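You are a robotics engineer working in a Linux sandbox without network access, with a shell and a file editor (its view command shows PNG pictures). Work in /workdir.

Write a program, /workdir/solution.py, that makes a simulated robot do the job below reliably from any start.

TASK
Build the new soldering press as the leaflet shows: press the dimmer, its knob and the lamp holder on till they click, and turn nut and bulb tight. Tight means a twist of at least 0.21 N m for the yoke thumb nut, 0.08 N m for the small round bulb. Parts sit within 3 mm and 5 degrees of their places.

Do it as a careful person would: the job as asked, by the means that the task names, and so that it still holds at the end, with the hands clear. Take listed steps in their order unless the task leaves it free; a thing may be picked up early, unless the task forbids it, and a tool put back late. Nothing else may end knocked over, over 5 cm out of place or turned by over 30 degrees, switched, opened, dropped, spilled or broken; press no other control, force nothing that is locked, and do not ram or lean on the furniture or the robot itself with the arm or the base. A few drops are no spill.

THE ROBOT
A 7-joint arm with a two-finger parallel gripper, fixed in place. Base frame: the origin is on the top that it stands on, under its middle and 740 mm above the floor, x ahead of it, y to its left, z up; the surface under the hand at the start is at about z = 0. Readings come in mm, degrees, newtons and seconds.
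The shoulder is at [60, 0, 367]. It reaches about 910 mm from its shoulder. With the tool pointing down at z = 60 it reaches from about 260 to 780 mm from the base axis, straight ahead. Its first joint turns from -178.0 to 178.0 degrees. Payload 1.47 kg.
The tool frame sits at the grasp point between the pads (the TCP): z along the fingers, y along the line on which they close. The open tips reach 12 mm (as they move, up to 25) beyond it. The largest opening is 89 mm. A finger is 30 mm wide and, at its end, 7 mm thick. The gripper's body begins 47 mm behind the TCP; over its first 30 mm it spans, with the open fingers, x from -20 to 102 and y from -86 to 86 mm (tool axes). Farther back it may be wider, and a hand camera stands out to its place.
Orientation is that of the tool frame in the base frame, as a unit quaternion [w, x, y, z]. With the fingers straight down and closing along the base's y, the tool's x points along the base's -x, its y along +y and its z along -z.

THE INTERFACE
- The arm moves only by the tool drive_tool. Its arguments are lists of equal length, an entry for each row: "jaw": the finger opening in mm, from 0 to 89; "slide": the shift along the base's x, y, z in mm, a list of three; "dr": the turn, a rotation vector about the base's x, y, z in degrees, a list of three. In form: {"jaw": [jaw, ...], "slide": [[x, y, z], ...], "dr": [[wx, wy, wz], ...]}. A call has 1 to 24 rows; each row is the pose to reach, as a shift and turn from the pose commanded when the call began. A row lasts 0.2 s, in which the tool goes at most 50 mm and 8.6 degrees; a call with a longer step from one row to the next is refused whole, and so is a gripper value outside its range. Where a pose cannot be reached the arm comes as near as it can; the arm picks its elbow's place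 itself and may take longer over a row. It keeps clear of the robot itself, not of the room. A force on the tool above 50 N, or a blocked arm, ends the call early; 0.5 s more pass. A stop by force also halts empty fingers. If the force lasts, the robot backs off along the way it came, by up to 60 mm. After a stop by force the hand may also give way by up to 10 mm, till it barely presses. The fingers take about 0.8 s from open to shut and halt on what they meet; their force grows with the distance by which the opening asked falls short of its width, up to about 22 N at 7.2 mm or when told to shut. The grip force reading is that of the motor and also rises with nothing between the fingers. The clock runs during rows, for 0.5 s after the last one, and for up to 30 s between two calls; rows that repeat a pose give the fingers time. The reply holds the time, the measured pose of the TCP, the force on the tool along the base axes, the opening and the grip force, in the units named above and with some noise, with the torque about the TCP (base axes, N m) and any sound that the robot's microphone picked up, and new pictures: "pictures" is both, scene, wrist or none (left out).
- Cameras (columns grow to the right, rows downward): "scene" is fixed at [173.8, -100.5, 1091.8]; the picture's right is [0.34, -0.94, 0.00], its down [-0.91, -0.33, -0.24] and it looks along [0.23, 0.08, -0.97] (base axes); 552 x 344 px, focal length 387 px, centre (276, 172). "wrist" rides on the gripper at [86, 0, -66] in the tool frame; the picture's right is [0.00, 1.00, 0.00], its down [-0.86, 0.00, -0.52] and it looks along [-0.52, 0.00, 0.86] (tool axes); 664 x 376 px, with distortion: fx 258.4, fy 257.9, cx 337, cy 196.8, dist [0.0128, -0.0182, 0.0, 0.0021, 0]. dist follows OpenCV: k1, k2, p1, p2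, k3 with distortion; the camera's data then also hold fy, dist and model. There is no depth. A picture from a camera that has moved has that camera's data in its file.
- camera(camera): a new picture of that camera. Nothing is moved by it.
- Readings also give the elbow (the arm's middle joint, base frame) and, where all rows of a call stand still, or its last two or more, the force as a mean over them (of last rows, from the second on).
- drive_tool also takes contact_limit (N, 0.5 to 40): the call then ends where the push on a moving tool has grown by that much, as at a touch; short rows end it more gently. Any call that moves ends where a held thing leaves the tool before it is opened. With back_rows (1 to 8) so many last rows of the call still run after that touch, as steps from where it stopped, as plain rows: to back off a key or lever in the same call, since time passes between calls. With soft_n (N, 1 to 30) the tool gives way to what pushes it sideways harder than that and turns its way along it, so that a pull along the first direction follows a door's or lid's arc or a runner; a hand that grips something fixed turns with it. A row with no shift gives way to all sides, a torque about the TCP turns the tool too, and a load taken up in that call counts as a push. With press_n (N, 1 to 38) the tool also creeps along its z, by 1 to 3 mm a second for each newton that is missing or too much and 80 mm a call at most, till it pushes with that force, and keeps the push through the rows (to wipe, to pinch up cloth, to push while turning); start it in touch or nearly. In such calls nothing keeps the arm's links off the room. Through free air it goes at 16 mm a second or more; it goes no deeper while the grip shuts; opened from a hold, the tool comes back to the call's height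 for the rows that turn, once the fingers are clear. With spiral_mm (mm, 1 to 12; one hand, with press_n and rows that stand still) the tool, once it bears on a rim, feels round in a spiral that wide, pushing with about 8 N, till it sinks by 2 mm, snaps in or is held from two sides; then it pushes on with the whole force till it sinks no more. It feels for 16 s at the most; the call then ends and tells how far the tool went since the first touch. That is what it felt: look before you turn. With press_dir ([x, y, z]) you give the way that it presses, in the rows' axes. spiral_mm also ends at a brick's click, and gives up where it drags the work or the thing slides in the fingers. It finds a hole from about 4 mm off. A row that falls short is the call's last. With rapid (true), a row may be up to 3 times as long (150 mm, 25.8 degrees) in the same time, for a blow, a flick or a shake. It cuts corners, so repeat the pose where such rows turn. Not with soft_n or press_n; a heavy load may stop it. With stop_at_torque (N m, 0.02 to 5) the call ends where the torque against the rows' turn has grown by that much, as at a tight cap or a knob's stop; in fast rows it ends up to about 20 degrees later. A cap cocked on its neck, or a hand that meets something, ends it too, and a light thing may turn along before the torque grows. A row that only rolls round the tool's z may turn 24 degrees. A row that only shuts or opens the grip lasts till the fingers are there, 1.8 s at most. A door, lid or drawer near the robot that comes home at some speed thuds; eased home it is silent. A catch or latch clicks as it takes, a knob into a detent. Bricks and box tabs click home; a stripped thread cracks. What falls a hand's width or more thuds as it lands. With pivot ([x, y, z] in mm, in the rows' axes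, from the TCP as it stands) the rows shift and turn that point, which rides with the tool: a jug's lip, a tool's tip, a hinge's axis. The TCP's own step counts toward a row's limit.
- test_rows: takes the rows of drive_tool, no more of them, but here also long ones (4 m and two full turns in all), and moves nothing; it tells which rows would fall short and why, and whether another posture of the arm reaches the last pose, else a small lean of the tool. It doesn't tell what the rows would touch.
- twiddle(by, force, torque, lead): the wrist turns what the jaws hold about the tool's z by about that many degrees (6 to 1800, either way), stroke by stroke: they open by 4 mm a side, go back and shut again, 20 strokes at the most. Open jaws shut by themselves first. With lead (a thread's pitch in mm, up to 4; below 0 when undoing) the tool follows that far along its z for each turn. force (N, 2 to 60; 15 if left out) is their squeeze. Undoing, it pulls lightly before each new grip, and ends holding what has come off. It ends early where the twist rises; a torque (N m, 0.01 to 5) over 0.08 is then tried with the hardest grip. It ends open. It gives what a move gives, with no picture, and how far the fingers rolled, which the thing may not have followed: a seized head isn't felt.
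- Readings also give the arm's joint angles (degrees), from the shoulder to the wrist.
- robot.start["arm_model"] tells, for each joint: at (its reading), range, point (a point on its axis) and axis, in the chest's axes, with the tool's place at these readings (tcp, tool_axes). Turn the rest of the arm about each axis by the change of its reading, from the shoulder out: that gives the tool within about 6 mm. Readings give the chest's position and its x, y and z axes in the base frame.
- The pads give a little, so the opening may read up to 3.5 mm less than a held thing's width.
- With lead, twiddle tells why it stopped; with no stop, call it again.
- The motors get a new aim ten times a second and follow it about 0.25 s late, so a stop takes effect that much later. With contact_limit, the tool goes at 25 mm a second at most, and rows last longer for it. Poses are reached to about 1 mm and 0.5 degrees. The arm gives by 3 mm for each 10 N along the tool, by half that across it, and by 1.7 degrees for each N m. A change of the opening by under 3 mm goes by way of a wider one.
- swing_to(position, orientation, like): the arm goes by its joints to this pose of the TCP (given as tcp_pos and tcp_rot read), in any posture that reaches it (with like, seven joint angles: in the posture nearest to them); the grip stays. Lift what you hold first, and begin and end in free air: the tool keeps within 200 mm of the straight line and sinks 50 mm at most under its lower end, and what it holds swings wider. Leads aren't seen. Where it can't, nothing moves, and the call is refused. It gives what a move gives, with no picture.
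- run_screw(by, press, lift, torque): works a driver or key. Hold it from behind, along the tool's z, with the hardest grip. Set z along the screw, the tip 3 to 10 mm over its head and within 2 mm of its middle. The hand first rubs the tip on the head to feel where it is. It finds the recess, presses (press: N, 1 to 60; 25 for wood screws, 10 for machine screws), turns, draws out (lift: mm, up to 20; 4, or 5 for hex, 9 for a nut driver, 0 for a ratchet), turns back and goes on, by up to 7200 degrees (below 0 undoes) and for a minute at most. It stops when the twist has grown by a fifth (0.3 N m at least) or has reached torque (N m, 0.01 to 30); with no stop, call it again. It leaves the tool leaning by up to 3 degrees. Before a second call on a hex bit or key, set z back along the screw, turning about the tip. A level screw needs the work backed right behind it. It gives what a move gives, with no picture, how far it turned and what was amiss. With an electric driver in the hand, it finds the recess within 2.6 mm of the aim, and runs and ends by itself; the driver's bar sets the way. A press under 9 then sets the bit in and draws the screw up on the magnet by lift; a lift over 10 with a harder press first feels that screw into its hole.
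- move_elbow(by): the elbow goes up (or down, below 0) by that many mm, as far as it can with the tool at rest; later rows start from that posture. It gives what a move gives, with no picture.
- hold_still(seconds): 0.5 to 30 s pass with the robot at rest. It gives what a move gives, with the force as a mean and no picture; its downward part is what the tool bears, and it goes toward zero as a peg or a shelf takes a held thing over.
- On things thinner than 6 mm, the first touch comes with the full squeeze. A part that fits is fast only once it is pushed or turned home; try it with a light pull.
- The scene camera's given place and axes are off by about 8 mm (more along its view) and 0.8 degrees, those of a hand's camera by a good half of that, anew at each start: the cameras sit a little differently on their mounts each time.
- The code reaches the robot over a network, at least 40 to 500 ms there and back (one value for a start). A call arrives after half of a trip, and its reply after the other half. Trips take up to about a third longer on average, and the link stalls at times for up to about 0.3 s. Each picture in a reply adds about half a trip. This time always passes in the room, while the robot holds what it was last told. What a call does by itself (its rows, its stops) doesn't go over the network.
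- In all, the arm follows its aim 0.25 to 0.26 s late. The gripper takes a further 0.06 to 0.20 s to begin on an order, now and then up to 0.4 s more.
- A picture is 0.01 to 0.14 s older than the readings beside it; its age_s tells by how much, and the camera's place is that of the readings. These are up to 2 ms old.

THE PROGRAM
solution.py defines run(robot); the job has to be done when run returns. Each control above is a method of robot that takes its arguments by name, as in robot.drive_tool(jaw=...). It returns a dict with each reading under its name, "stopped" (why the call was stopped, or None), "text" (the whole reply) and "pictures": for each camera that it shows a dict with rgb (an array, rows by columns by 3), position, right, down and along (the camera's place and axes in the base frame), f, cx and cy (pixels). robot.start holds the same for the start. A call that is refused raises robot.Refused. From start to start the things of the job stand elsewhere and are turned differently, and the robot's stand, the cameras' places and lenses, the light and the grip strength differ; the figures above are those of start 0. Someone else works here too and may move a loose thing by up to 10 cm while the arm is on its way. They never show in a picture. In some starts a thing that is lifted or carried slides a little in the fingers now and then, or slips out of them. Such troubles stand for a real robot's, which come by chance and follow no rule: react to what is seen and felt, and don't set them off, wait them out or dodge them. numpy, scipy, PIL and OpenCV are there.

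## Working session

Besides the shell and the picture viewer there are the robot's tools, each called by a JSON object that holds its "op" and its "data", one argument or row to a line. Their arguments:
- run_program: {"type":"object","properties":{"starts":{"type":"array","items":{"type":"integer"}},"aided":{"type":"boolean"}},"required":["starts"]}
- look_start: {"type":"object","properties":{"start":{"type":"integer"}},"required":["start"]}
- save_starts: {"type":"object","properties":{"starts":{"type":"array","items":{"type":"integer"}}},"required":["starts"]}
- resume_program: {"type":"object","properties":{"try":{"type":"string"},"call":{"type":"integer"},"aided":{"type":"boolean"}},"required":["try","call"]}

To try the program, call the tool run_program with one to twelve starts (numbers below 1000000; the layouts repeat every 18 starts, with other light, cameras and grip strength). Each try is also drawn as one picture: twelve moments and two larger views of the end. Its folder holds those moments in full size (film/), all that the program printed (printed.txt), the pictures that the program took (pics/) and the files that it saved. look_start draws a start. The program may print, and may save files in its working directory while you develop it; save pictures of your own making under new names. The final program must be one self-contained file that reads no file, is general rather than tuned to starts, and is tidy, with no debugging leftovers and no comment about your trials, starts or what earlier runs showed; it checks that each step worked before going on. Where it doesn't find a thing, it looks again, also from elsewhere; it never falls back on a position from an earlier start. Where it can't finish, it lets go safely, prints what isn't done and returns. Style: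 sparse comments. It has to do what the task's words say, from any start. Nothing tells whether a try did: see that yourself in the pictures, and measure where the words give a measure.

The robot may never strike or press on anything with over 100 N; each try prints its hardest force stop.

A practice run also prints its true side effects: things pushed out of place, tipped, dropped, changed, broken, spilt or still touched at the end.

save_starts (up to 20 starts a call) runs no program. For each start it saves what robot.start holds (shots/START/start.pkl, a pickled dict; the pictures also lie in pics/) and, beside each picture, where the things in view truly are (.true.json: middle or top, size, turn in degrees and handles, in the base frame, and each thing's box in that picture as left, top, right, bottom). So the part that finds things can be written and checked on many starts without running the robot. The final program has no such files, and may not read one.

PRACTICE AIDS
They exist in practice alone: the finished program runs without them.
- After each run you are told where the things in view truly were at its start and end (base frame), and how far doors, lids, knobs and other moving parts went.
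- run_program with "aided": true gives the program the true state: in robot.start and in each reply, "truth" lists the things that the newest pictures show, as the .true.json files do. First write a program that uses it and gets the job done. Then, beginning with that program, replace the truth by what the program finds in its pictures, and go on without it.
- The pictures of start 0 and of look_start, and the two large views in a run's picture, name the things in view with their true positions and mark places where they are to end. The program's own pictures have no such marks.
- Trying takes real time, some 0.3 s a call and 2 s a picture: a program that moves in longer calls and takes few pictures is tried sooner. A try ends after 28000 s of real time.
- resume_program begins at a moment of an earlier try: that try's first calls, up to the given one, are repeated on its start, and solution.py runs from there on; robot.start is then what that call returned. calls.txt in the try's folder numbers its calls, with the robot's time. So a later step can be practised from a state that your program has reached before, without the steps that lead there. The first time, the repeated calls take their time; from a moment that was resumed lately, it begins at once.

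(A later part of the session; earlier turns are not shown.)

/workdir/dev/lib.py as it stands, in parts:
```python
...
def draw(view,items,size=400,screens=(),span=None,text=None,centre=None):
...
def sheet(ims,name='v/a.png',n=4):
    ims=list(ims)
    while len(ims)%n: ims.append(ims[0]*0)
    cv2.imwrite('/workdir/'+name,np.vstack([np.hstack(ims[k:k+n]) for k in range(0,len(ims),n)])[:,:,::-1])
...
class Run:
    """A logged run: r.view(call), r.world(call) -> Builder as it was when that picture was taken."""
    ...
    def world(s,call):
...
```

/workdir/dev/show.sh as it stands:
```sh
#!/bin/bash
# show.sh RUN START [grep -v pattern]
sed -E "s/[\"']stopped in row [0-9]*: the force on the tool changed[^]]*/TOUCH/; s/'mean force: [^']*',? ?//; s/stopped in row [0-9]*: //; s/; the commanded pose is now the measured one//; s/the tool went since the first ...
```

```bash
cd /workdir && bash dev/show.sh 38 101 | sed -n '/===== left spring/,/===== right spring/p' | awk '!/   at/ || ++n%8==1' | head -90
```

```text
822/1335s ===== left spring
830/1345s close left spring 2 score 1.26 support 0.76 n 109 (1.3 0.4) [1.0 29.7]
830/1345s plan left spring slant 30 hold 1.3 take 0.9 ahead 1.8  [0.0 -10.6 38.4]
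834/1353s before left spring score 0.50 support 0.56 n 27 (0.8 0.0) (0.2 0.4)
838/1359s closed 18.4 19 28.5 [0.1 -0.1 0.4]
839/1359s held left spring 0.83 [-0.2 0.0 -0.1]
844/1368s refit base 0.66 n 393 [0.2 0.0 0.0] [0.0 -0.0 -0.1]
844/1368s in hand left spring n 41 0.27 [0.1 -0.0 0.0] -0.0 0.31 [1.3 0.0 -2.6] 0.1 0.42 [-1.2 -0.0 2.0] 13.1 TURNED
844/1368s held left spring 0.42 [-1.2 -0.0 2.0]
844/1368s refit left rod 0.00 n 0 [0.0 0.0 0.0] [0.0 0.0 0.0]
848/1377s refit base 0.68 n 565 [-0.2 0.5 0.0] [0.0 0.0 -0.0]
848/1377s in hand left spring n 56 0.48 [0.1 0.1 0.1] -0.1 0.48 [-0.0 0.1 0.2] -0.1 0.48 [-0.0 0.1 0.2] -0.3 
848/1377s held left spring 0.48 [0.1 0.1 0.1]
848/1377s refit left rod 0.12 n 74 [0.2 -0.0 0.0] [0.0 0.3 -0.0]
850/1381s   at [0.1 0.2 132.4] F [0.0 -1.2 0.9] touch
866/1407s   at [1.2 -0.8 132.6] F [-0.1 -0.4 0.8] touch
884/1434s refit base 0.68 n 582 [-0.0 0.1 0.0] [0.0 -0.0 -0.0]
884/1434s in hand left spring n 54 0.45 [-0.2 -0.1 -0.2] 0.1 0.46 [0.1 -0.0 -0.7] 0.0 0.46 [0.1 -0.0 -0.6] 0.3 
884/1434s held left spring 0.46 [0.1 -0.0 -0.7]
884/1434s refit left rod 0.16 n 69 [0.0 -0.1 -0.0] [0.1 0.0 -0.0]
891/1444s   at [0.4 -0.1 133.3] F [-0.2 -0.3 0.7] touch
907/1470s   at [1.5 1.9 133.2] F [-0.2 -0.1 0.4] touch
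923/1497s   at [-2.0 0.4 133.3] F [-0.2 -0.1 0.8] touch
939/1524s   at [0.0 0.3 133.4] F [0.4 -0.1 0.5] touch
955/1552s   at [-0.5 1.7 116.5] F [-0.4 2.8 -0.1] touch
971/1579s   at [0.1 1.8 116.3] F [-1.0 2.2 0.8] touch
984/1599s refit base 0.69 n 568 [0.0 0.1 -0.0] [0.0 -0.0 -0.0]
984/1599s in hand left spring n 45 0.46 [-0.0 -0.1 0.0] 0.0 0.46 [-0.2 -0.1 0.3] 0.0 0.46 [-0.0 -0.1 0.1] 0.2 
984/1599s held left spring 0.46 [-0.0 -0.1 0.0]
984/1599s refit left rod 0.18 n 71 [-0.2 -0.1 0.0] [0.1 -0.3 0.0]
994/1616s   at [0.5 -1.2 133.5] F [-0.8 0.7 1.1] touch
1010/1642s   at [-0.6 1.6 133.0] F [-0.3 -0.7 0.6] touch
1026/1671s   at [0.0 1.2 116.0] F [-0.7 2.6 -0.5] touch
1042/1697s   at [0.3 1.3 116.1] F [-1.1 2.8 -0.3] touch
1058/1723s   at [-0.8 1.2 116.0] F [-1.2 2.8 1.5] touch
1074/1750s   at [0.6 1.4 116.2] F [-0.6 2.3 -0.5] touch
1090/1776s   at [-0.2 1.2 116.1] F [-1.4 2.5 0.4] touch
1106/1802s   at [-0.4 1.7 116.2] F [-0.3 1.4 1.2] touch
1122/1829s   at [-0.6 1.2 116.3] F [-0.2 3.8 0.4] touch
left spring: the left spring does not go in
1131/1842s in hand left spring n 56 0.41 [-0.4 0.1 -0.4] 0.1 0.43 [0.2 0.1 -1.0] 0.1 0.58 [1.2 0.2 -5.0] -12.8 TURNED
1131/1842s held left spring 0.58 [1.2 0.2 -5.0]
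1147/1868s refit base 0.63 n 2029 [0.5 0.1 -0.1] [-0.0 -0.0 -0.1]
1147/1868s seated? bulb score 0.89 support 0.44 n 158 [0.3 0.2 0.2] tilt 1.2
1147/1868s seated? knob score 0.96 support 0.61 n 185 [-0.1 0.3 2.0] tilt 0.6
1147/1868s seated? nest score 0.79 support 0.41 n 384 [0.8 0.8 0.1] tilt 1.6
1147/1868s ===== left spring
1156/1880s found left spring 1.12 [268.9 339.0 19.8] [10.0]
1162/1890s close left spring 2 score 1.44 support 0.82 n 151 (0.5 0.3) [1.0 -0.0]
1162/1890s plan left spring slant 30 hold 1.3 take 0.9 ahead 1.8  [0.0 -10.6 38.4]
1167/1899s before left spring score 0.56 support 0.56 n 27 (0.9 0.1) (0.1 0.4)
1170/1905s closed 18.5 19 27.6 [0.0 -0.0 0.2]
1171/1905s held left spring 0.67 [-0.2 -0.1 -0.0]
1178/1918s refit base 0.66 n 371 [-0.4 -0.8 0.1] [-0.0 -0.0 0.1]
1178/1918s in hand left spring n 65 0.69 [-0.6 0.0 -0.3] 0.1 0.76 [-1.3 -0.0 0.6] 0.1 0.85 [-1.8 -0.0 1.2] 0.9 
1178/1918s held left spring 0.76 [-1.3 -0.0 0.6]
1178/1918s refit left rod 0.00 n 0 [0.0 0.0 0.0] [0.0 0.0 0.0]
1190/1945s seated? left spring score 1.33 support 0.75 n 83 [-0.5 -0.5 0.1] tilt 0.8
1190/1945s ===== right spring
```

```bash
cd /workdir && grep -H TURNED runs/03[2-8]_*/notes.txt | sed 's/runs.//; s/.notes.txt//' | cut -c1-170; echo; grep -h "in hand .* spring" runs/03[4-8]_*/notes.txt | awk '{print $8}' | sort -n | tr '\n' ' '
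```

```text
032_start27:523/812s in hand left spacer n 28 0.60 [-0.0 -0.0 0.0] -0.0 0.61 [-0.1 -0.0 0.0] -0.0 0.80 [-0.4 0.0 0.0] -2.7 TURNED
033_start32:681/947s in hand left spacer n 26 0.55 [-0.2 0.0 -0.1] -0.0 0.58 [-0.2 0.0 -0.3] 0.0 0.76 [0.1 0.1 0.2] -5.8 TURNED
033_start34:111/165s in hand anvil n 82 0.26 [0.2 -0.0 0.2] -0.1 0.26 [0.2 -0.0 0.2] -0.1 0.39 [0.9 0.1 1.0] 12.4 TURNED
034_start48:985/1581s in hand nut n 68 0.46 [-0.5 0.1 -0.5] -0.0 0.47 [-0.2 0.1 -0.9] 0.1 0.62 [-0.4 0.2 -1.3] 2.9 TURNED
034_start50:656/1152s in hand left spacer n 26 0.52 [0.2 -0.0 0.2] -0.0 0.51 [0.2 -0.0 0.2] 0.0 0.75 [-0.1 -0.1 -0.1] -6.1 TURNED
034_start53:718/1061s in hand yoke n 72 0.43 [0.0 -0.2 0.0] 0.1 0.43 [-0.0 -0.2 0.1] 0.2 0.69 [-0.2 -0.3 0.8] 2.5 TURNED
035_start29:448/682s in hand left rod n 103 0.33 [-0.0 -0.2 0.0] -0.1 0.39 [-0.5 -0.2 3.9] 0.3 0.51 [-0.2 -0.1 1.2] -4.3 TURNED
035_start29:617/934s in hand right rod n 104 0.39 [-0.2 0.1 -0.1] -0.2 0.43 [-0.5 0.1 1.5] -0.3 0.57 [-0.1 0.0 0.1] -2.9 TURNED
038_start101:137/269s in hand anvil n 46 0.25 [0.1 -0.0 0.1] -0.0 0.37 [4.2 -0.0 4.8] -0.3 0.52 [1.5 -0.0 2.1] -7.9 TURNED
038_start101:193/367s in hand anvil n 46 0.60 [-0.1 0.1 0.3] -0.2 0.60 [-0.1 0.1 0.3] -0.2 0.76 [-0.2 0.1 0.1] -2.7 TURNED
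038_start101:844/1368s in hand left spring n 41 0.27 [0.1 -0.0 0.0] -0.0 0.31 [1.3 0.0 -2.6] 0.1 0.42 [-1.2 -0.0 2.0] 13.1 TURNED
038_start101:1131/1842s in hand left spring n 56 0.41 [-0.4 0.1 -0.4] 0.1 0.43 [0.2 0.1 -1.0] 0.1 0.58 [1.2 0.2 -5.0] -12.8 TURNED
038_start106:702/1229s in hand carriage n 111 0.33 [0.1 -0.2 0.1] 0.0 0.33 [-0.3 -0.3 -1.5] 0.2 0.60 [-0.4 -0.4 0.8] 4.2 TURNED
038_start111:480/671s in hand left spacer n 26 0.53 [-0.4 0.0 -0.3] -0.0 0.60 [-0.5 0.0 -0.4] -0.1 0.78 [-0.4 -0.1 -0.5] -5.9 TURNED

0.27 0.41 0.45 0.46 0.46 0.46 0.48 0.49 0.51 0.53 0.54 0.54 0.56 0.57 0.57 0.60 0.61 0.64 0.64 0.64 0.64 0.69 0.69 0.70 0.70 0.71 0.73 0.73 0.76 0.76 0.77 0.77 0.80 0.83 0.84 0.85 0.92 
```

```bash
cd /workdir && bash dev/show.sh 38 101 "refit\|in hand" | sed -n '/===== anvil/,/===== nest/p' | cut -c1-150 | head -90
```

```text
33/79s ===== anvil
41/91s close anvil 2 score 1.03 support 0.56 n 290 (0.8 1.3) [1.0 -0.5]
41/91s plan anvil slant 0 hold 0.7 take 0.2 ahead 0.2  [0.0 0.0 41.1]
45/98s before anvil score 0.56 support 0.49 n 165 (1.1 1.2) (0.5 0.7)
48/103s closed 39.9 40 27.6 [0.2 0.0 0.1]
49/103s held anvil 0.39 [-0.5 -0.0 -0.3]
51/109s STOP the held thing left the tool
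anvil: the anvil slipped out of the fingers
63/126s ===== anvil
73/143s found anvil 0.81 [471.9 -11.5 14.8] [0.5]
79/160s close anvil 2 score 0.64 support 0.58 n 253 (21.4 91.6) [-1.0 29.5]
87/173s ends anvil 4 score 0.85 support 0.47 n 616 (20.9 87.8) [-0.1 152.9]
87/173s drag tight anvil 1.9 [0.0 16.3 19.0] [0.0 -1.0 0.0] 38.0
92/185s before anvil score 0.64 support 0.58 n 136 (1.3 1.1) (0.7 0.9)
95/191s closed 38.0 38.0 27.6 [-0.0 -0.2 0.2]
96/191s held anvil 0.48 [0.0 -0.0 0.1]
101/201s held anvil 0.52 [-0.1 -0.2 0.2]
111/216s close anvil 2 score 0.69 support 0.63 n 233 (21.0 88.7) [-1.0 29.0]
119/235s ends anvil 4 score 0.70 support 0.59 n 527 (0.8 0.5) [-10.0 296.7]
119/235s plan anvil slant 130 hold 1.2 take 2.3 ahead 18.9 stage [0.0 23.1 -4.3]
125/249s before anvil score 0.98 support 0.77 n 88 (1.4 0.2) (0.0 0.1)
130/256s closed 40.2 40 27.4 [-0.4 0.0 0.2]
131/256s held anvil 0.43 [0.2 0.0 0.1]
137/269s held anvil 0.52 [1.5 -0.0 2.1]
150/287s close anvil 2 score 0.02 support 0.23 n 181 (20.4 91.8) [-1.0 30.7]
160/301s found anvil 0.89 [269.4 306.0 14.3] [0.2]
166/318s close anvil 2 score 0.77 support 0.67 n 235 (21.7 90.6) [-1.0 30.0]
175/335s ends anvil 4 score 0.60 support 0.62 n 500 (0.5 0.6) [-10.0 294.9]
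175/335s plan anvil slant 130 hold 1.2 take 2.2 ahead 18.9 stage [0.0 23.1 -4.3]
181/349s before anvil score 1.01 support 0.75 n 86 (1.5 1.0) (0.1 0.5)
185/356s closed 40.1 40 27.7 [0.2 -0.1 0.2]
186/356s held anvil 0.62 [0.2 0.0 0.1]
193/367s held anvil 0.76 [-0.2 0.1 0.1]
203/380s close anvil 2 score 1.07 support 0.68 n 239 (19.0 91.2) [-1.0 37.5]
213/401s ends anvil 4 score 1.11 support 0.70 n 473 (0.2 0.2) [-10.0 377.0]
213/401s plan anvil slant 130 hold 1.4 take 2.2 ahead 18.7 stage [-23.7 0.0 -4.9]
218/413s before anvil score 1.26 support 0.77 n 80 (0.5 0.9) (0.0 0.1)
221/418s closed 30.3 30 27.3 [0.0 -0.2 0.0]
222/418s held anvil 0.59 [0.0 -0.0 -0.0]
228/430s held anvil 0.68 [-0.0 -0.0 -0.0]
240/448s close anvil 2 score 1.00 support 0.55 n 255 (0.5 0.7) [-0.0 20.3]
250/468s ends anvil 4 score 0.95 support 0.58 n 513 (0.8 0.7) [0.1 195.5]
250/468s plan anvil slant 30 hold 1.4 take 3.0 ahead 1.2  [-15.4 0.0 41.8]
254/474s before anvil score 0.98 support 0.51 n 160 (0.8 0.7) (0.0 0.1)
257/479s closed 30.1 30 27.9 [0.3 -0.2 0.2]
258/479s held anvil 0.33 [-0.3 -0.0 0.0]
264/488s held anvil 0.38 [0.4 0.1 0.9]
267/493s   at [0.1 0.3 6.7] F [-0.7 0.0 -2.1] touch
269/496s   at [-0.1 0.1 6.8] F [-0.8 -1.1 -1.8] touch
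271/501s   at [0.5 -0.0 -0.8] F [-0.4 -0.1 -2.4] touch
278/510s seated? anvil score 0.69 support 0.53 n 278 [-0.5 0.3 -0.9] tilt 0.8
278/510s ===== nest
```

```bash
cd /workdir && cat > /tmp/a.py <<'E'
exec(open('/workdir/dev/lib.py').read())
r=Run(38,101)
ims=[]
for c in (79,87,111,119,150,166,175,203,213,240,250,254):
    k=max(x for x in r.views if x<=c); b=r.world(k); p=b.parts['anvil']
    ims.append(draw(r.views[k],[(p.shape,p.pose)],300,span=130,text=str(k)))
sheet(ims)
E
python /tmp/a.py
```

```text
(no output)
```

View /workdir/v/a.png

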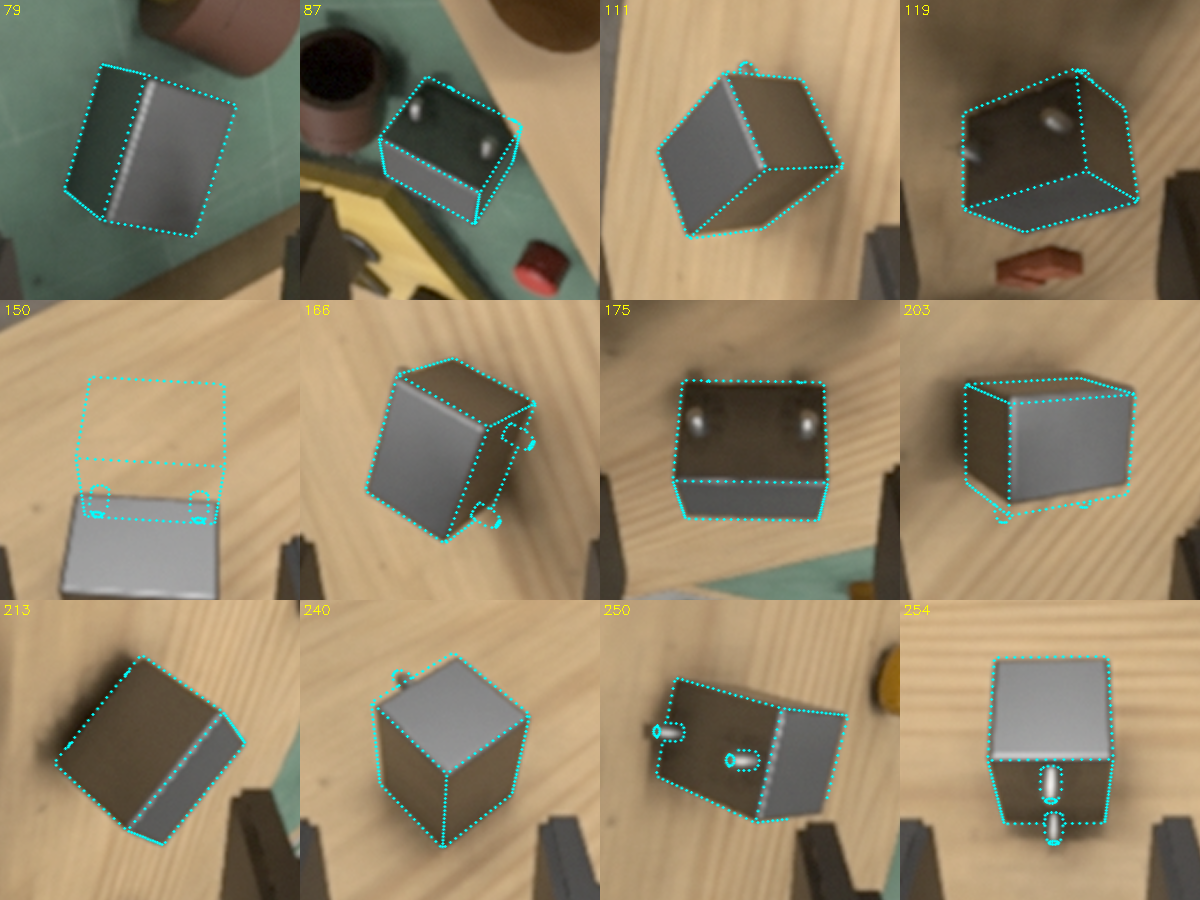

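```bash
cd /workdir && cp -r src /tmp/src_ctx13 && cat src/45_fitting.py | sed -n 1,211p
```

```text
# ---------------------------------------------------------------- fitting shapes to pictures

def finger_blocks(opening):
    y, z = opening / 2, tip_reach(opening)
    one = [((-16.5, 16.5), (y - 0.6, y + 8), (z - 18, z + 1.2)), ((-17, 17), (y - 0.6, y + 15), (z - 45, z - 15)),
           ((-20, 20), (y - 1, y + 26), (z - 60, z - 38)), ((-20, 20), (y - 6, y + 44), (z - 100, z - 54))]
    return [block(x, sorted(side * np.array(ys)), zs) for x, ys, zs in one for side in (-1, 1)]


def likeness(rgb, colour):
    """How well pixels match a colour, from 0 to 1, whatever the shade or the glare."""
    def hue(c):
        r, g, b = np.moveaxis(np.log(c + 25), -1, 0)
        return (r - g) / 0.085, (b - g) / 0.13, (r + g) / 0.6

    seen = hue(np.asarray(rgb, np.float32))
    misses = [sum((a - b) ** 2 for a, b in zip(seen, hue(np.hypot(colour, glare, dtype=np.float32))))
              for glare in (0, 45, 75)]
    return np.exp(-0.5 * np.min(misses, 0))


class Lens:
    """Corrections to a camera's given place and to its colours."""

    def __init__(self):
        self.mount, self.drift, self.gain = np.eye(4), np.eye(4), np.ones(3, np.float32)
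        self.pairs = [np.eye(3, 7)]

    def compare(self, place, tool):
        """Learns how far, along the base's axes, the given places lie off those that the arm's readings imply."""
        self.pairs.append(np.column_stack([tool[:3, :3], np.eye(3), place - (tool @ CAMERA)[:3, 3]]))
        rows = np.vstack(self.pairs)
        self.drift = shift(-np.linalg.lstsq(rows[:, :6], rows[:, 6], rcond=None)[0][3:])


class View:
    def __init__(self, picture, lens, tool=None, opening=89.0):
        self.rgb = picture['rgb']
        self.given = frame(picture['right'], picture['down'], picture['along'], picture['position'])
        self.lens = lens
        self.focus = np.array([picture['f'], picture.get('fy', picture['f'])])
        self.centre = np.array([picture['cx'], picture['cy']]) - 0.5
        self.dist = picture.get('dist', np.zeros(5))
        self.size = np.array(self.rgb.shape[1::-1])
        self.tool = tool
        self.fingers = [] if tool is None else moved(tool, finger_blocks(opening))
        self.tone = cv2.GaussianBlur(np.sqrt(self.rgb.astype(np.float32) + 6) * 16, (0, 0), 0.6)

    @property
    def camera(self):
        return self.lens.drift @ self.given @ self.lens.mount

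    @property
    def eye(self):
        return self.camera[:3, 3]

    def project(self, points):
        p = apply(inv(self.camera), points)
        depth = np.maximum(p[..., 2], 1)
        x, y = np.clip(p[..., 0] / depth, -2, 2), np.clip(p[..., 1] / depth, -2, 2)
        k1, k2, p1, p2, k3 = self.dist
        r2 = x * x + y * y
        s = np.minimum(r2, 2.6)
        g = 1 + s * (k1 + s * (k2 + s * k3))
        bent = np.stack([x * g + 2 * p1 * x * y + p2 * (r2 + 2 * x * x),
                         y * g + 2 * p2 * x * y + p1 * (r2 + 2 * y * y)], -1)
        return self.centre + self.focus * bent

    def inside(self, pixels, margin=3):
        return ((pixels > margin) & (pixels < self.size - 1 - margin)).all(-1)

    def sample(self, image, pixels):
        return cv2.remap(image, pixels.astype(np.float32), None, cv2.INTER_LINEAR, borderMode=cv2.BORDER_REPLICATE)

    def on_plane(self, pixels, height):
        flat = (np.asarray(pixels, float) - self.centre) / self.focus
        rays = np.concatenate([flat, np.ones(flat.shape[:-1] + (1,))], -1) @ self.camera[:3, :3].T
        return self.eye + rays * (height - self.eye[2]) / np.minimum(rays[..., 2:], -1e-3)

    def open_sight(self, screens):
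        """1 where neither the fingers nor the screens are in the picture."""
        mask = np.ones(self.rgb.shape[:2], np.float32)
        for T, half, _ in self.fingers + list(screens):
            corners = apply(T, CORNERS * half)
            ahead = apply(inv(self.camera), corners)[:, 2] > 5
            if ahead.sum() > 2:
                cv2.fillConvexPoly(mask, cv2.convexHull(self.project(corners[ahead]).astype(np.int32)), 0)
        return mask

    def visible(self, shape, T, screens=()):
        points, across, shown = shape.contour(apply(inv(T), self.eye))
        points, across = apply(T, points), across @ T[:3, :3].T
        shown &= self.inside(self.project(points))
        own = moved(T, shape.blocks, -0.25)
        shown[shown] = ~hidden(points[shown], self.eye, own + self.fingers + list(screens))
        return points[shown], across[shown], shown

    def colours(self, shape, T, screens=()):
        """The colours seen on the shape's upward faces, and those it is painted with."""
        points, normals = apply(T, shape.spots[:, :3]), shape.spots[:, 3:6] @ T[:3, :3].T
        shown = (normals[:, 2] > (0.5 if shape.cover == 1 else -1)) & self.inside(self.project(points))
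        shown &= (normals * unit(self.eye - points)).sum(1) > 0.35
        shown[shown] = ~hidden((points + normals)[shown], self.eye,
                               moved(T, shape.blocks) + self.fingers + list(screens))
        columns, rows = np.round(self.project(points[shown])).astype(int).T
        return self.rgb[rows, columns] * self.lens.gain, shape.spots[shown, 6:]

    def edges_near(self, points, across, reach):
        """Offsets (px) and strengths of the edges found across each point, and how the offset moves with it."""
        pixels = self.project(points)
        slope = np.stack([self.project(points + 0.1 * e) - pixels for e in np.eye(3)], 2) * 10
        along = unit(np.einsum('nij,nj->ni', slope, np.cross(across, unit(self.eye - points))))
        normal = along[:, ::-1] * (1, -1)
        offsets = np.arange(-reach - 1.5, reach + 1.6, 0.5)
        track = pixels[:, None] + offsets[:, None] * normal[:, None]
        left, middle, right = (self.sample(self.tone, track + s * along[:, None]) for s in (-1.2, 0, 1.2))
        mean = (left + middle + right) / 3
        step = np.linalg.norm(mean[:, 2:] - mean[:, :-2], axis=2)
        sideways = np.linalg.norm(left - right, axis=2)[:, 1:-1] / 2.4
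        a, b, c = step[:, :-2], step[:, 1:-1], step[:, 2:]
        peak = (b >= a) & (b > c)
        where = offsets[2:-2] + 0.25 * (a - c) / np.minimum(a - 2 * b + c, -1e-6) * peak
        clean = np.maximum(b - 2 * sideways[:, 1:-1], 0)
        strength = peak * clean ** 2 / (clean ** 2 + 25) * (0.5 + 0.5 * b / (step.max(1, keepdims=True) + 1e-6))
        return where, strength, np.einsum('ni,nij->nj', normal, slope)


def pulls(where, strength, offset, width):
    """Each point's distance to its likeliest edge, and the trust in it."""
    miss = where - offset[:, None]
    weight = strength * np.exp(-0.5 * (miss / width) ** 2)
    total = weight.sum(1)
    return (weight * miss).sum(1) / (total + 1e-9), weight.max(1) * np.minimum(total / (total + 0.02), 1)


class Fit:
    def __init__(self, pose, support, count, spread):
        self.pose, self.support, self.count, self.spread = pose, support, count, spread


def fit(shape, start, views, slack, screens=(), axes=np.eye(4), pivot=None, widths=(4, 2, 1, 0.6)):
    """The pose near the start at which the shape's edges lie on the pictures' edges.

    slack holds the expected errors of the start: three shifts and three turns along the given axes.
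    """
    pivot = apply(start, shape.creases[:, :3].mean(0)) if pivot is None else pivot
    basis = np.kron(np.eye(2), axes[:3, :3]) * np.multiply(slack, [1, 1, 1] + [np.pi / 180] * 3)
    x, T = np.zeros(6), start
    for width in widths:
        rows, found = [], []
        for view in views:
            points, across, _ = view.visible(shape, T, screens)
            if len(points) > 3:
                where, strength, slope = view.edges_near(points, across, np.ceil(2.2 * width))
                rows.append(np.hstack([slope, np.cross(points - pivot - basis[:3] @ x, slope)]) @ basis)
                found.append((where, strength))
        if not rows:
            return Fit(start, 0.0, 0, np.array(slack, float))
        J, dx = np.vstack(rows), np.zeros(6)
        where, strength = (np.vstack(column) for column in zip(*found))
        for _ in range(6):
            miss, trust = pulls(where, strength, J @ dx, width)
            W = J.T * trust / (0.6 + 0.35 * width) ** 2
            H = W @ J + np.eye(6)
            dx = dx + np.linalg.solve(H, W @ miss - x - dx)
        x = x + dx
        twist = basis @ x
        T = shift(twist[:3]) @ about(pivot, turn(np.degrees(twist[3:]))) @ start
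    trust = pulls(where, strength, J @ dx, 0.8)[1]
    return Fit(T, trust.mean(), len(trust), np.sqrt(np.diag(np.linalg.inv(H))) * slack)


def colour_match(shape, T, views, screens=()):
    seen, painted = (np.vstack(column) for column in zip(*(view.colours(shape, T, screens) for view in views)))
    coats = [(painted == colour).all(1) for colour in np.unique(painted, axis=0)]
    shares = [likeness(seen[coat], painted[coat][0]).mean() for coat in coats]
    trust = min(1, len(seen) / 10)
    return trust * np.average(shares, weights=np.sqrt(np.sum(coats, 1))) + 0.5 * (1 - trust) if coats else 0.5


def calibrate(things, views, lens, widths):
    """Fits the camera's mount together with the places of things that stand on the bench."""
    poses = [T for _, T in things]
    slack = np.array([5, 5, 10, 0.015, 0.015, 0.015] + [30, 30, 0.5, 0.2] * len(things))
    x = np.zeros(len(slack))
    for width in widths:
        rows, found = [], []
        for view in views:
            for k, ((shape, _), T) in enumerate(zip(things, poses)):
                others = sum((moved(P, s.blocks) for (s, _), P in zip(things, poses) if P is not T), [])
                points, across, _ = view.visible(shape, T, others)
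                if len(points) > 3:
                    where, strength, slope = view.edges_near(points, across, np.ceil(2.2 * width))
                    R = view.camera[:3, :3]
                    J = np.zeros((len(points), len(slack)))
                    J[:, :6] = -np.hstack([slope @ R, np.cross(points - view.eye, slope) @ R])
                    J[:, 6 + 4 * k:10 + 4 * k] = np.column_stack([slope, np.cross(points - T[:3, 3], slope)[:, 2]])
                    rows.append(J * slack)
                    found.append((where, strength))
        J, dx = np.vstack(rows), np.zeros(len(slack))
        where, strength = (np.vstack(column) for column in zip(*found))
        for _ in range(6):
            miss, trust = pulls(where, strength, J @ dx, width)
            W = J.T * trust / (0.6 + 0.35 * width) ** 2
            dx = dx + np.linalg.solve(W @ J + np.eye(len(slack)), W @ miss - x - dx)
        x, step = x + dx, dx * slack
        lens.mount = lens.mount @ shift(step[:3]) @ turn(np.degrees(step[3:6]))
        poses = [shift(s[:3]) @ T @ turn(Z, np.degrees(s[3])) for s, T in zip(step[6:].reshape(-1, 4), poses)]
    return poses, pulls(where, strength, J @ dx, 0.8)[1].mean()
```

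```bash
cd /workdir && cat src/10_geometry.py src/47_search.py src/69_screw.py; cat dev/sub.py
```

```text
"""Builds the soldering press. Lengths are in mm, angles in degrees, poses are 4 x 4 matrices."""
from collections import namedtuple
from contextlib import contextmanager, suppress
from functools import cached_property
from itertools import product

import cv2
import numpy as np
from scipy.spatial.transform import Rotation

X, Y, Z = np.eye(3)


def unit(v):
    v = np.asarray(v, float)
    return v / np.maximum(np.linalg.norm(v, axis=-1, keepdims=True), 1e-9)


def shift(*v):
    T = np.eye(4)
    T[:3, 3] = np.ravel(v)
    return T


def turn(axis, angle=1.0):
    T = np.eye(4)
    T[:3, :3] = cv2.Rodrigues(np.radians(np.asarray(axis, float) * angle))[0]
    return T


def frame(x, y, z, origin=(0, 0, 0)):
    T = shift(origin)
    T[:3, :3] = np.array([x, y, z]).T
    return T


def inv(T):
    out = np.eye(4)
    out[:3, :3] = T[:3, :3].T
    out[:3, 3] = -T[:3, :3].T @ T[:3, 3]
    return out


def apply(T, points):
    return np.asarray(points, float) @ T[:3, :3].T + T[:3, 3]


def rotvec(T):
    return Rotation.from_matrix(T[..., :3, :3]).as_rotvec(degrees=True)


def about(point, T):
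    return shift(point) @ T @ shift(-np.asarray(point, float))


def gap(A, B):
    """Distance and angle between two poses."""
    return np.linalg.norm(A[:3, 3] - B[:3, 3]), np.linalg.norm(rotvec(A @ inv(B)))


def blend(A, B, share):
    T = turn(rotvec(B @ inv(A)), share) @ A
    T[:3, 3] = A[:3, 3] + share * (B[:3, 3] - A[:3, 3])
    return T


def line(A, B, step=20.0, angle=5.0):
    d, a = gap(A, B)
    n = max(1, int(np.ceil(max(d / step, a / angle))))
    return [blend(A, B, (i + 1) / n) for i in range(n)]


def angle_between(a, b):
    return np.degrees(np.arccos(np.clip(unit(a) @ unit(b), -1, 1)))


def swing_onto(a, b):
    """The least turn that takes direction a to direction b."""
    axis = np.cross(a, b)
    if np.linalg.norm(axis) < 1e-9:
        axis = np.cross(a, X if abs(a[0]) < 0.9 else Y)
    return turn(unit(axis), angle_between(a, b))


def heading(T):
    return np.degrees(np.arctan2(T[1, 0], T[0, 0]))


def compass(angle):
    return np.array([np.cos(np.radians(angle)), np.sin(np.radians(angle)), 0.0])


# ---------------------------------------------------------------- searching the bench

def thinned(rows, count):
    return rows[np.linspace(0, len(rows) - 1, min(len(rows), count)).astype(int)]


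class Chart:
    """The edges and colours that several views show, laid flat at any height over a stretch of the bench.

    With a chart of the past, only what is new counts.
    """
    MARGIN = 70

    def __init__(self, views, T, half, cell=2.0, screens=(), rise=4.0, past=None):
        self.views, self.T, self.step, self.past = views, T, np.array([cell, cell, rise]), past
        xs, ys = (np.arange(-h, h + 0.1, cell) for h in half)
        self.grid = np.stack(np.broadcast_arrays(xs, ys[:, None], 0.0), -1)
        self.images = [np.dstack([cv2.GaussianBlur(view.tone, (0, 0), 0.4 * cell * view.focus[0] / view.eye[2]),
                                  view.open_sight(screens)]) for view in views]
        self.layers, self.maps = {}, {}

    def lay(self, level):
        points = apply(self.T, self.grid + level * self.step * Z).astype(np.float32)
        sums, total = np.zeros(points.shape[:2] + (5,), np.float32), 1e-4
        for view, image in zip(self.views, self.images):
            flat = cv2.remap(image, view.project(points).astype(np.float32), None, cv2.INTER_LINEAR)
            sight = view.eye.astype(np.float32) - points
            weight = cv2.erode(flat[..., 3], None) * (sight[..., 2] ** 2 / (sight * sight).sum(2)) ** 2
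            gx, gy = (cv2.Sobel(flat[..., :3], -1, i, 1 - i, scale=1 / 8) for i in (1, 0))
            a, b = (gx * gx - gy * gy).sum(2), 2 * (gx * gy).sum(2)
            size = np.hypot(a, b) + 40
            rgb = np.maximum((flat[..., :3] / 16) ** 2 - 6, 0) * view.lens.gain
            sums += np.dstack([a / size, b / size, rgb]) * weight[..., None]
            total = total + weight
        return sums[..., :2] / (total[..., None] + 0.15), sums[..., 2:] / total[..., None]

    def map(self, level, key):
        """Edges by twice their bearing (key 0 and 1), or the likeness to a colour."""
        if level not in self.layers:
            self.layers[level] = self.lay(level)
        if (level, key) not in self.maps:
            edges, rgb = self.layers[level]
            now = np.pad(edges[..., key] if key in (0, 1) else likeness(rgb, key), self.MARGIN)
            self.maps[level, key] = now - self.past.map(level, key) if self.past else now
        return self.maps[level, key]

    def search(self, shape, rest, yaws, count=4, apart=12.0):
        """The poses in which the shape, seen from above, fits best."""
        h, w = self.grid.shape[:2]
        best, which = np.full((h, w), -1, np.float32), np.zeros((h, w))
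        eye = apply(inv(rest), 1e5 * Z)
        points, across, shown = shape.contour(eye)
        shown[shown] = ~hidden(points[shown], eye, moved(np.eye(4), shape.blocks, -0.25))
        edges = thinned(np.hstack([points, across])[shown], 120)
        spots = shape.spots[shape.spots[:, 3:6] @ rest[2, :3] > 0.5]
        spots = thinned(spots[~hidden(spots[:, :3] + spots[:, 3:6], eye, shape.blocks)], 24)
        for yaw in yaws:
            T = turn(Z, yaw) @ rest
            normals = edges[:, 3:] @ T[:3, :3].T
            twice = 2 * np.arctan2(normals[:, 1], normals[:, 0])
            keys = [0] * len(edges) + [1] * len(edges) + [tuple(colour) for colour in spots[:, 6:]]
            shares = np.concatenate([np.cos(twice) / len(edges), np.sin(twice) / len(edges),
                                     np.full(len(spots), 0.5 / max(len(spots), 1))])
            cells = np.round(apply(T, np.vstack([edges[:, :3], edges[:, :3], spots[:, :3]])) / self.step).astype(int)
            score = np.zeros((h, w), np.float32)
            for (i, j, level), key, share in zip(cells + (self.MARGIN, self.MARGIN, 0), keys, shares):
                cv2.scaleAdd(self.map(level, key)[j:j + h, i:i + w], share, score, score)
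            which[score > best] = yaw
            np.maximum(best, score, best)
        found = []
        for _ in range(count):
            j, i = np.unravel_index(best.argmax(), best.shape)
            found.append((best[j, i], self.T @ shift(self.grid[j, i]) @ turn(Z, which[j, i]) @ rest))
            cv2.circle(best, (int(i), int(j)), int(apart / self.step[0]), -1, -1)
        return found
# ---------------------------------------------------------------- screwing

WRIST = np.eye(7)[6]
JAW_STEP, NIP = 1.3, 10


class Spindle:
    """The tool's poses along a thread, by the angle of the wrist. The wrist is free from first to last."""

    def __init__(self, pose, joints, free, pitch):
        self.pose, self.joints, self.pitch = pose, joints, pitch
        self.first, self.last = max(np.split(free, np.flatnonzero(np.diff(free) > 5) + 1), key=len)[[0, -1]]
        self.middle = (self.first + self.last) / 2
        self.bias = np.zeros(3)

    def at(self, angle, rise=0.0):
        rise -= (angle - self.middle) * self.pitch / 360
        return shift(rise * Z) @ self.pose @ turn(Z, angle), self.joints + angle * WRIST


class Turner(Fitter):
    def spindle(self, step):
        """Finds the thread's axis. Pictures at opposite rolls cancel the errors of the camera's mount."""
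        part = self.parts[step.part]
        _, self.width, centre, half = part.grips[0]
        T = frame(Y, X, -Z, apply(self.seat(step), (centre[2] - (half[2] or 8) + tip_reach(self.width)) * Z))
        T = T @ turn(Z, -first_guess(T[None])[0, 6])
        angles = np.arange(-165, 166, 5)
        poses = np.array([T @ turn(Z, a) for a in angles])
        room = np.min([clearance(placed(shift(up * Z) @ poses, open_and_shut(self.width)), self.obstacles(part))
                       for up in (0, BACK / 2, BACK)], 0)
        free = angles[room > 2.5]
        pairs = [(a, a + 180) for a in free if a + 180 in free]
        if not pairs:
            raise Trouble(f'there is no room to turn the {step.part}')
        spindle, spots = Spindle(T, solve(T)[0][0], free, step.thread.pitch), []
        self.set_jaw(self.width + SLACK)
        for angle in sorted(pairs[len(pairs) // 2], key=lambda a: abs(a - self.joints[6])):
            self.go(*spindle.at(angle, BACK))
            if not self.refit(self.base, [self.snap()]):
                raise Trouble('the base has moved')
            spots.append(apply(self.base.pose, STEPS.get(step.parent, step).seat[:3, 3]))
        spindle.pose[:2, 3] = np.mean(spots, 0)[:2]
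        note('spindle', spindle.first, spindle.last, spots[0] - spots[1])
        return spindle

    @contextmanager
    def straddling(self, spindle, angle):
        """The open fingers are round the threaded part at the start, and clear of it afterwards."""
        self.go(*spindle.at(angle, BACK))
        try:
            if not self.touch(spindle.at(angle)[0], 4):
                raise Trouble('the fingers met something at the thread')
            yield
        finally:
            self.let_go()

    def roll(self, spindle, angle):
        """Turns by the wrist joint alone, which wobbles least."""
        T, joints = spindle.at(angle)
        self.swing(shift(spindle.bias) @ T, joints)

    def land(self, spindle, angle):
        """Rolls the open hand to this angle, again if it comes to rest off the axis."""
        self.set_jaw(self.width + SLACK)
        for k in range(10):
            self.roll(spindle, angle + k % 2 * 2)
            miss = (spindle.pose - self.tool)[:3, 3] * (1, 1, 0)
            if np.all(np.abs(miss @ self.tool[:3, :2]) < (0.6, 0.25)):
                break
            spindle.bias = np.clip(spindle.bias + 0.5 * miss, -1.2, 1.2)
        note('landed', k + 1, miss @ self.tool[:3, :3], spindle.bias)

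    def feel(self, spindle):
        """The pinched part pulls the hand onto its axis along the closing line."""
        y = self.tool[:3, 1]
        pull = y @ (self.tool - spindle.pose)[:3, 3] + y @ self.force / 8
        spindle.pose[:3, 3] += 0.5 * y * np.clip(pull, -1, 1)
        note('  felt', 'j7 %.0f pull %.2f' % (self.joints[6], pull), 'F', self.force @ self.tool[:3, :3], 'grip', self.reading['grasp_force'], 'M %.2f' % self.reading['ft_torque'][2])

    def pinch(self, force):
        for steps in np.arange(np.ceil(force / 3), 6):
            self.rows([self.aim] * 3, self.width - JAW_STEP * steps)
            if self.reading['grasp_force'] > force:
                return
        raise Trouble('there is nothing between the fingers')

    def stroke(self, spindle, force):
        """Pinches and turns step by step, till the wrist's run ends or a pop is heard; yields each step's twist."""
        pops = self.pops
        self.land(spindle, spindle.first)
        self.pinch(force)
        for angle in np.arange(spindle.first + NIP, spindle.last + 1, NIP):
            if self.pops == pops:
                self.feel(spindle)
                self.roll(spindle, angle)
            if self.pops > pops:
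                return
            yield self.reading['ft_torque'][2]

    def screw_bulb(self, step):
        """A slight push on the bulb unclips the holder, so it is run down with a light grip.

        The firmer grip for the last steps still slips before the twist does harm.
        """
        height = (inv(self.seat(step)) @ self.parts['bulb'].pose)[2, 3]
        left, strokes = min(height, 7) * 360 / step.thread.pitch, 0
        while strokes < 25:
            self.secure()
            spindle, pops = self.spindle(step), self.pops
            with self.straddling(spindle, spindle.first):
                while self.pops == pops and strokes < 25:
                    strokes, twists, running = strokes + 1, [0, 0], left > 0
                    for twist in self.stroke(spindle, 1.2 if running else 6):
                        left -= NIP
                        twists.append(twist)
                        if min(twists[-3:]) > step.thread.torque:
                            return
                        if running and left <= 0:
                            break
        raise Trouble('the bulb does not come tight')

    def screw_nut(self, step):
        pitch, torque = step.thread
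        spindle = self.spindle(step)
        with self.straddling(spindle, spindle.middle):
            for _ in range(6):
                stop = self.call('twiddle', by=1800, force=15, torque=torque, lead=pitch)['stopped']
                self.resume()
                if stop:
                    break
        if 'rose to the torque' not in (stop or ''):
            raise Trouble(f'the nut does not come tight: {stop}')
def sub(path, *pairs):
    path='/workdir/'+path; s=open(path).read()
    for a,b in pairs:
        assert s.count(a)==1,(path,a,s.count(a))
        s=s.replace(a,b)
    open(path,'w').write(s)
def cut(path,a,b,new):
    path='/workdir/'+path; s=open(path).read(); i=s.index(a); j=s.index(b,i) if b else len(s)
    open(path,'w').write(s[:i]+new+s[j:])
```

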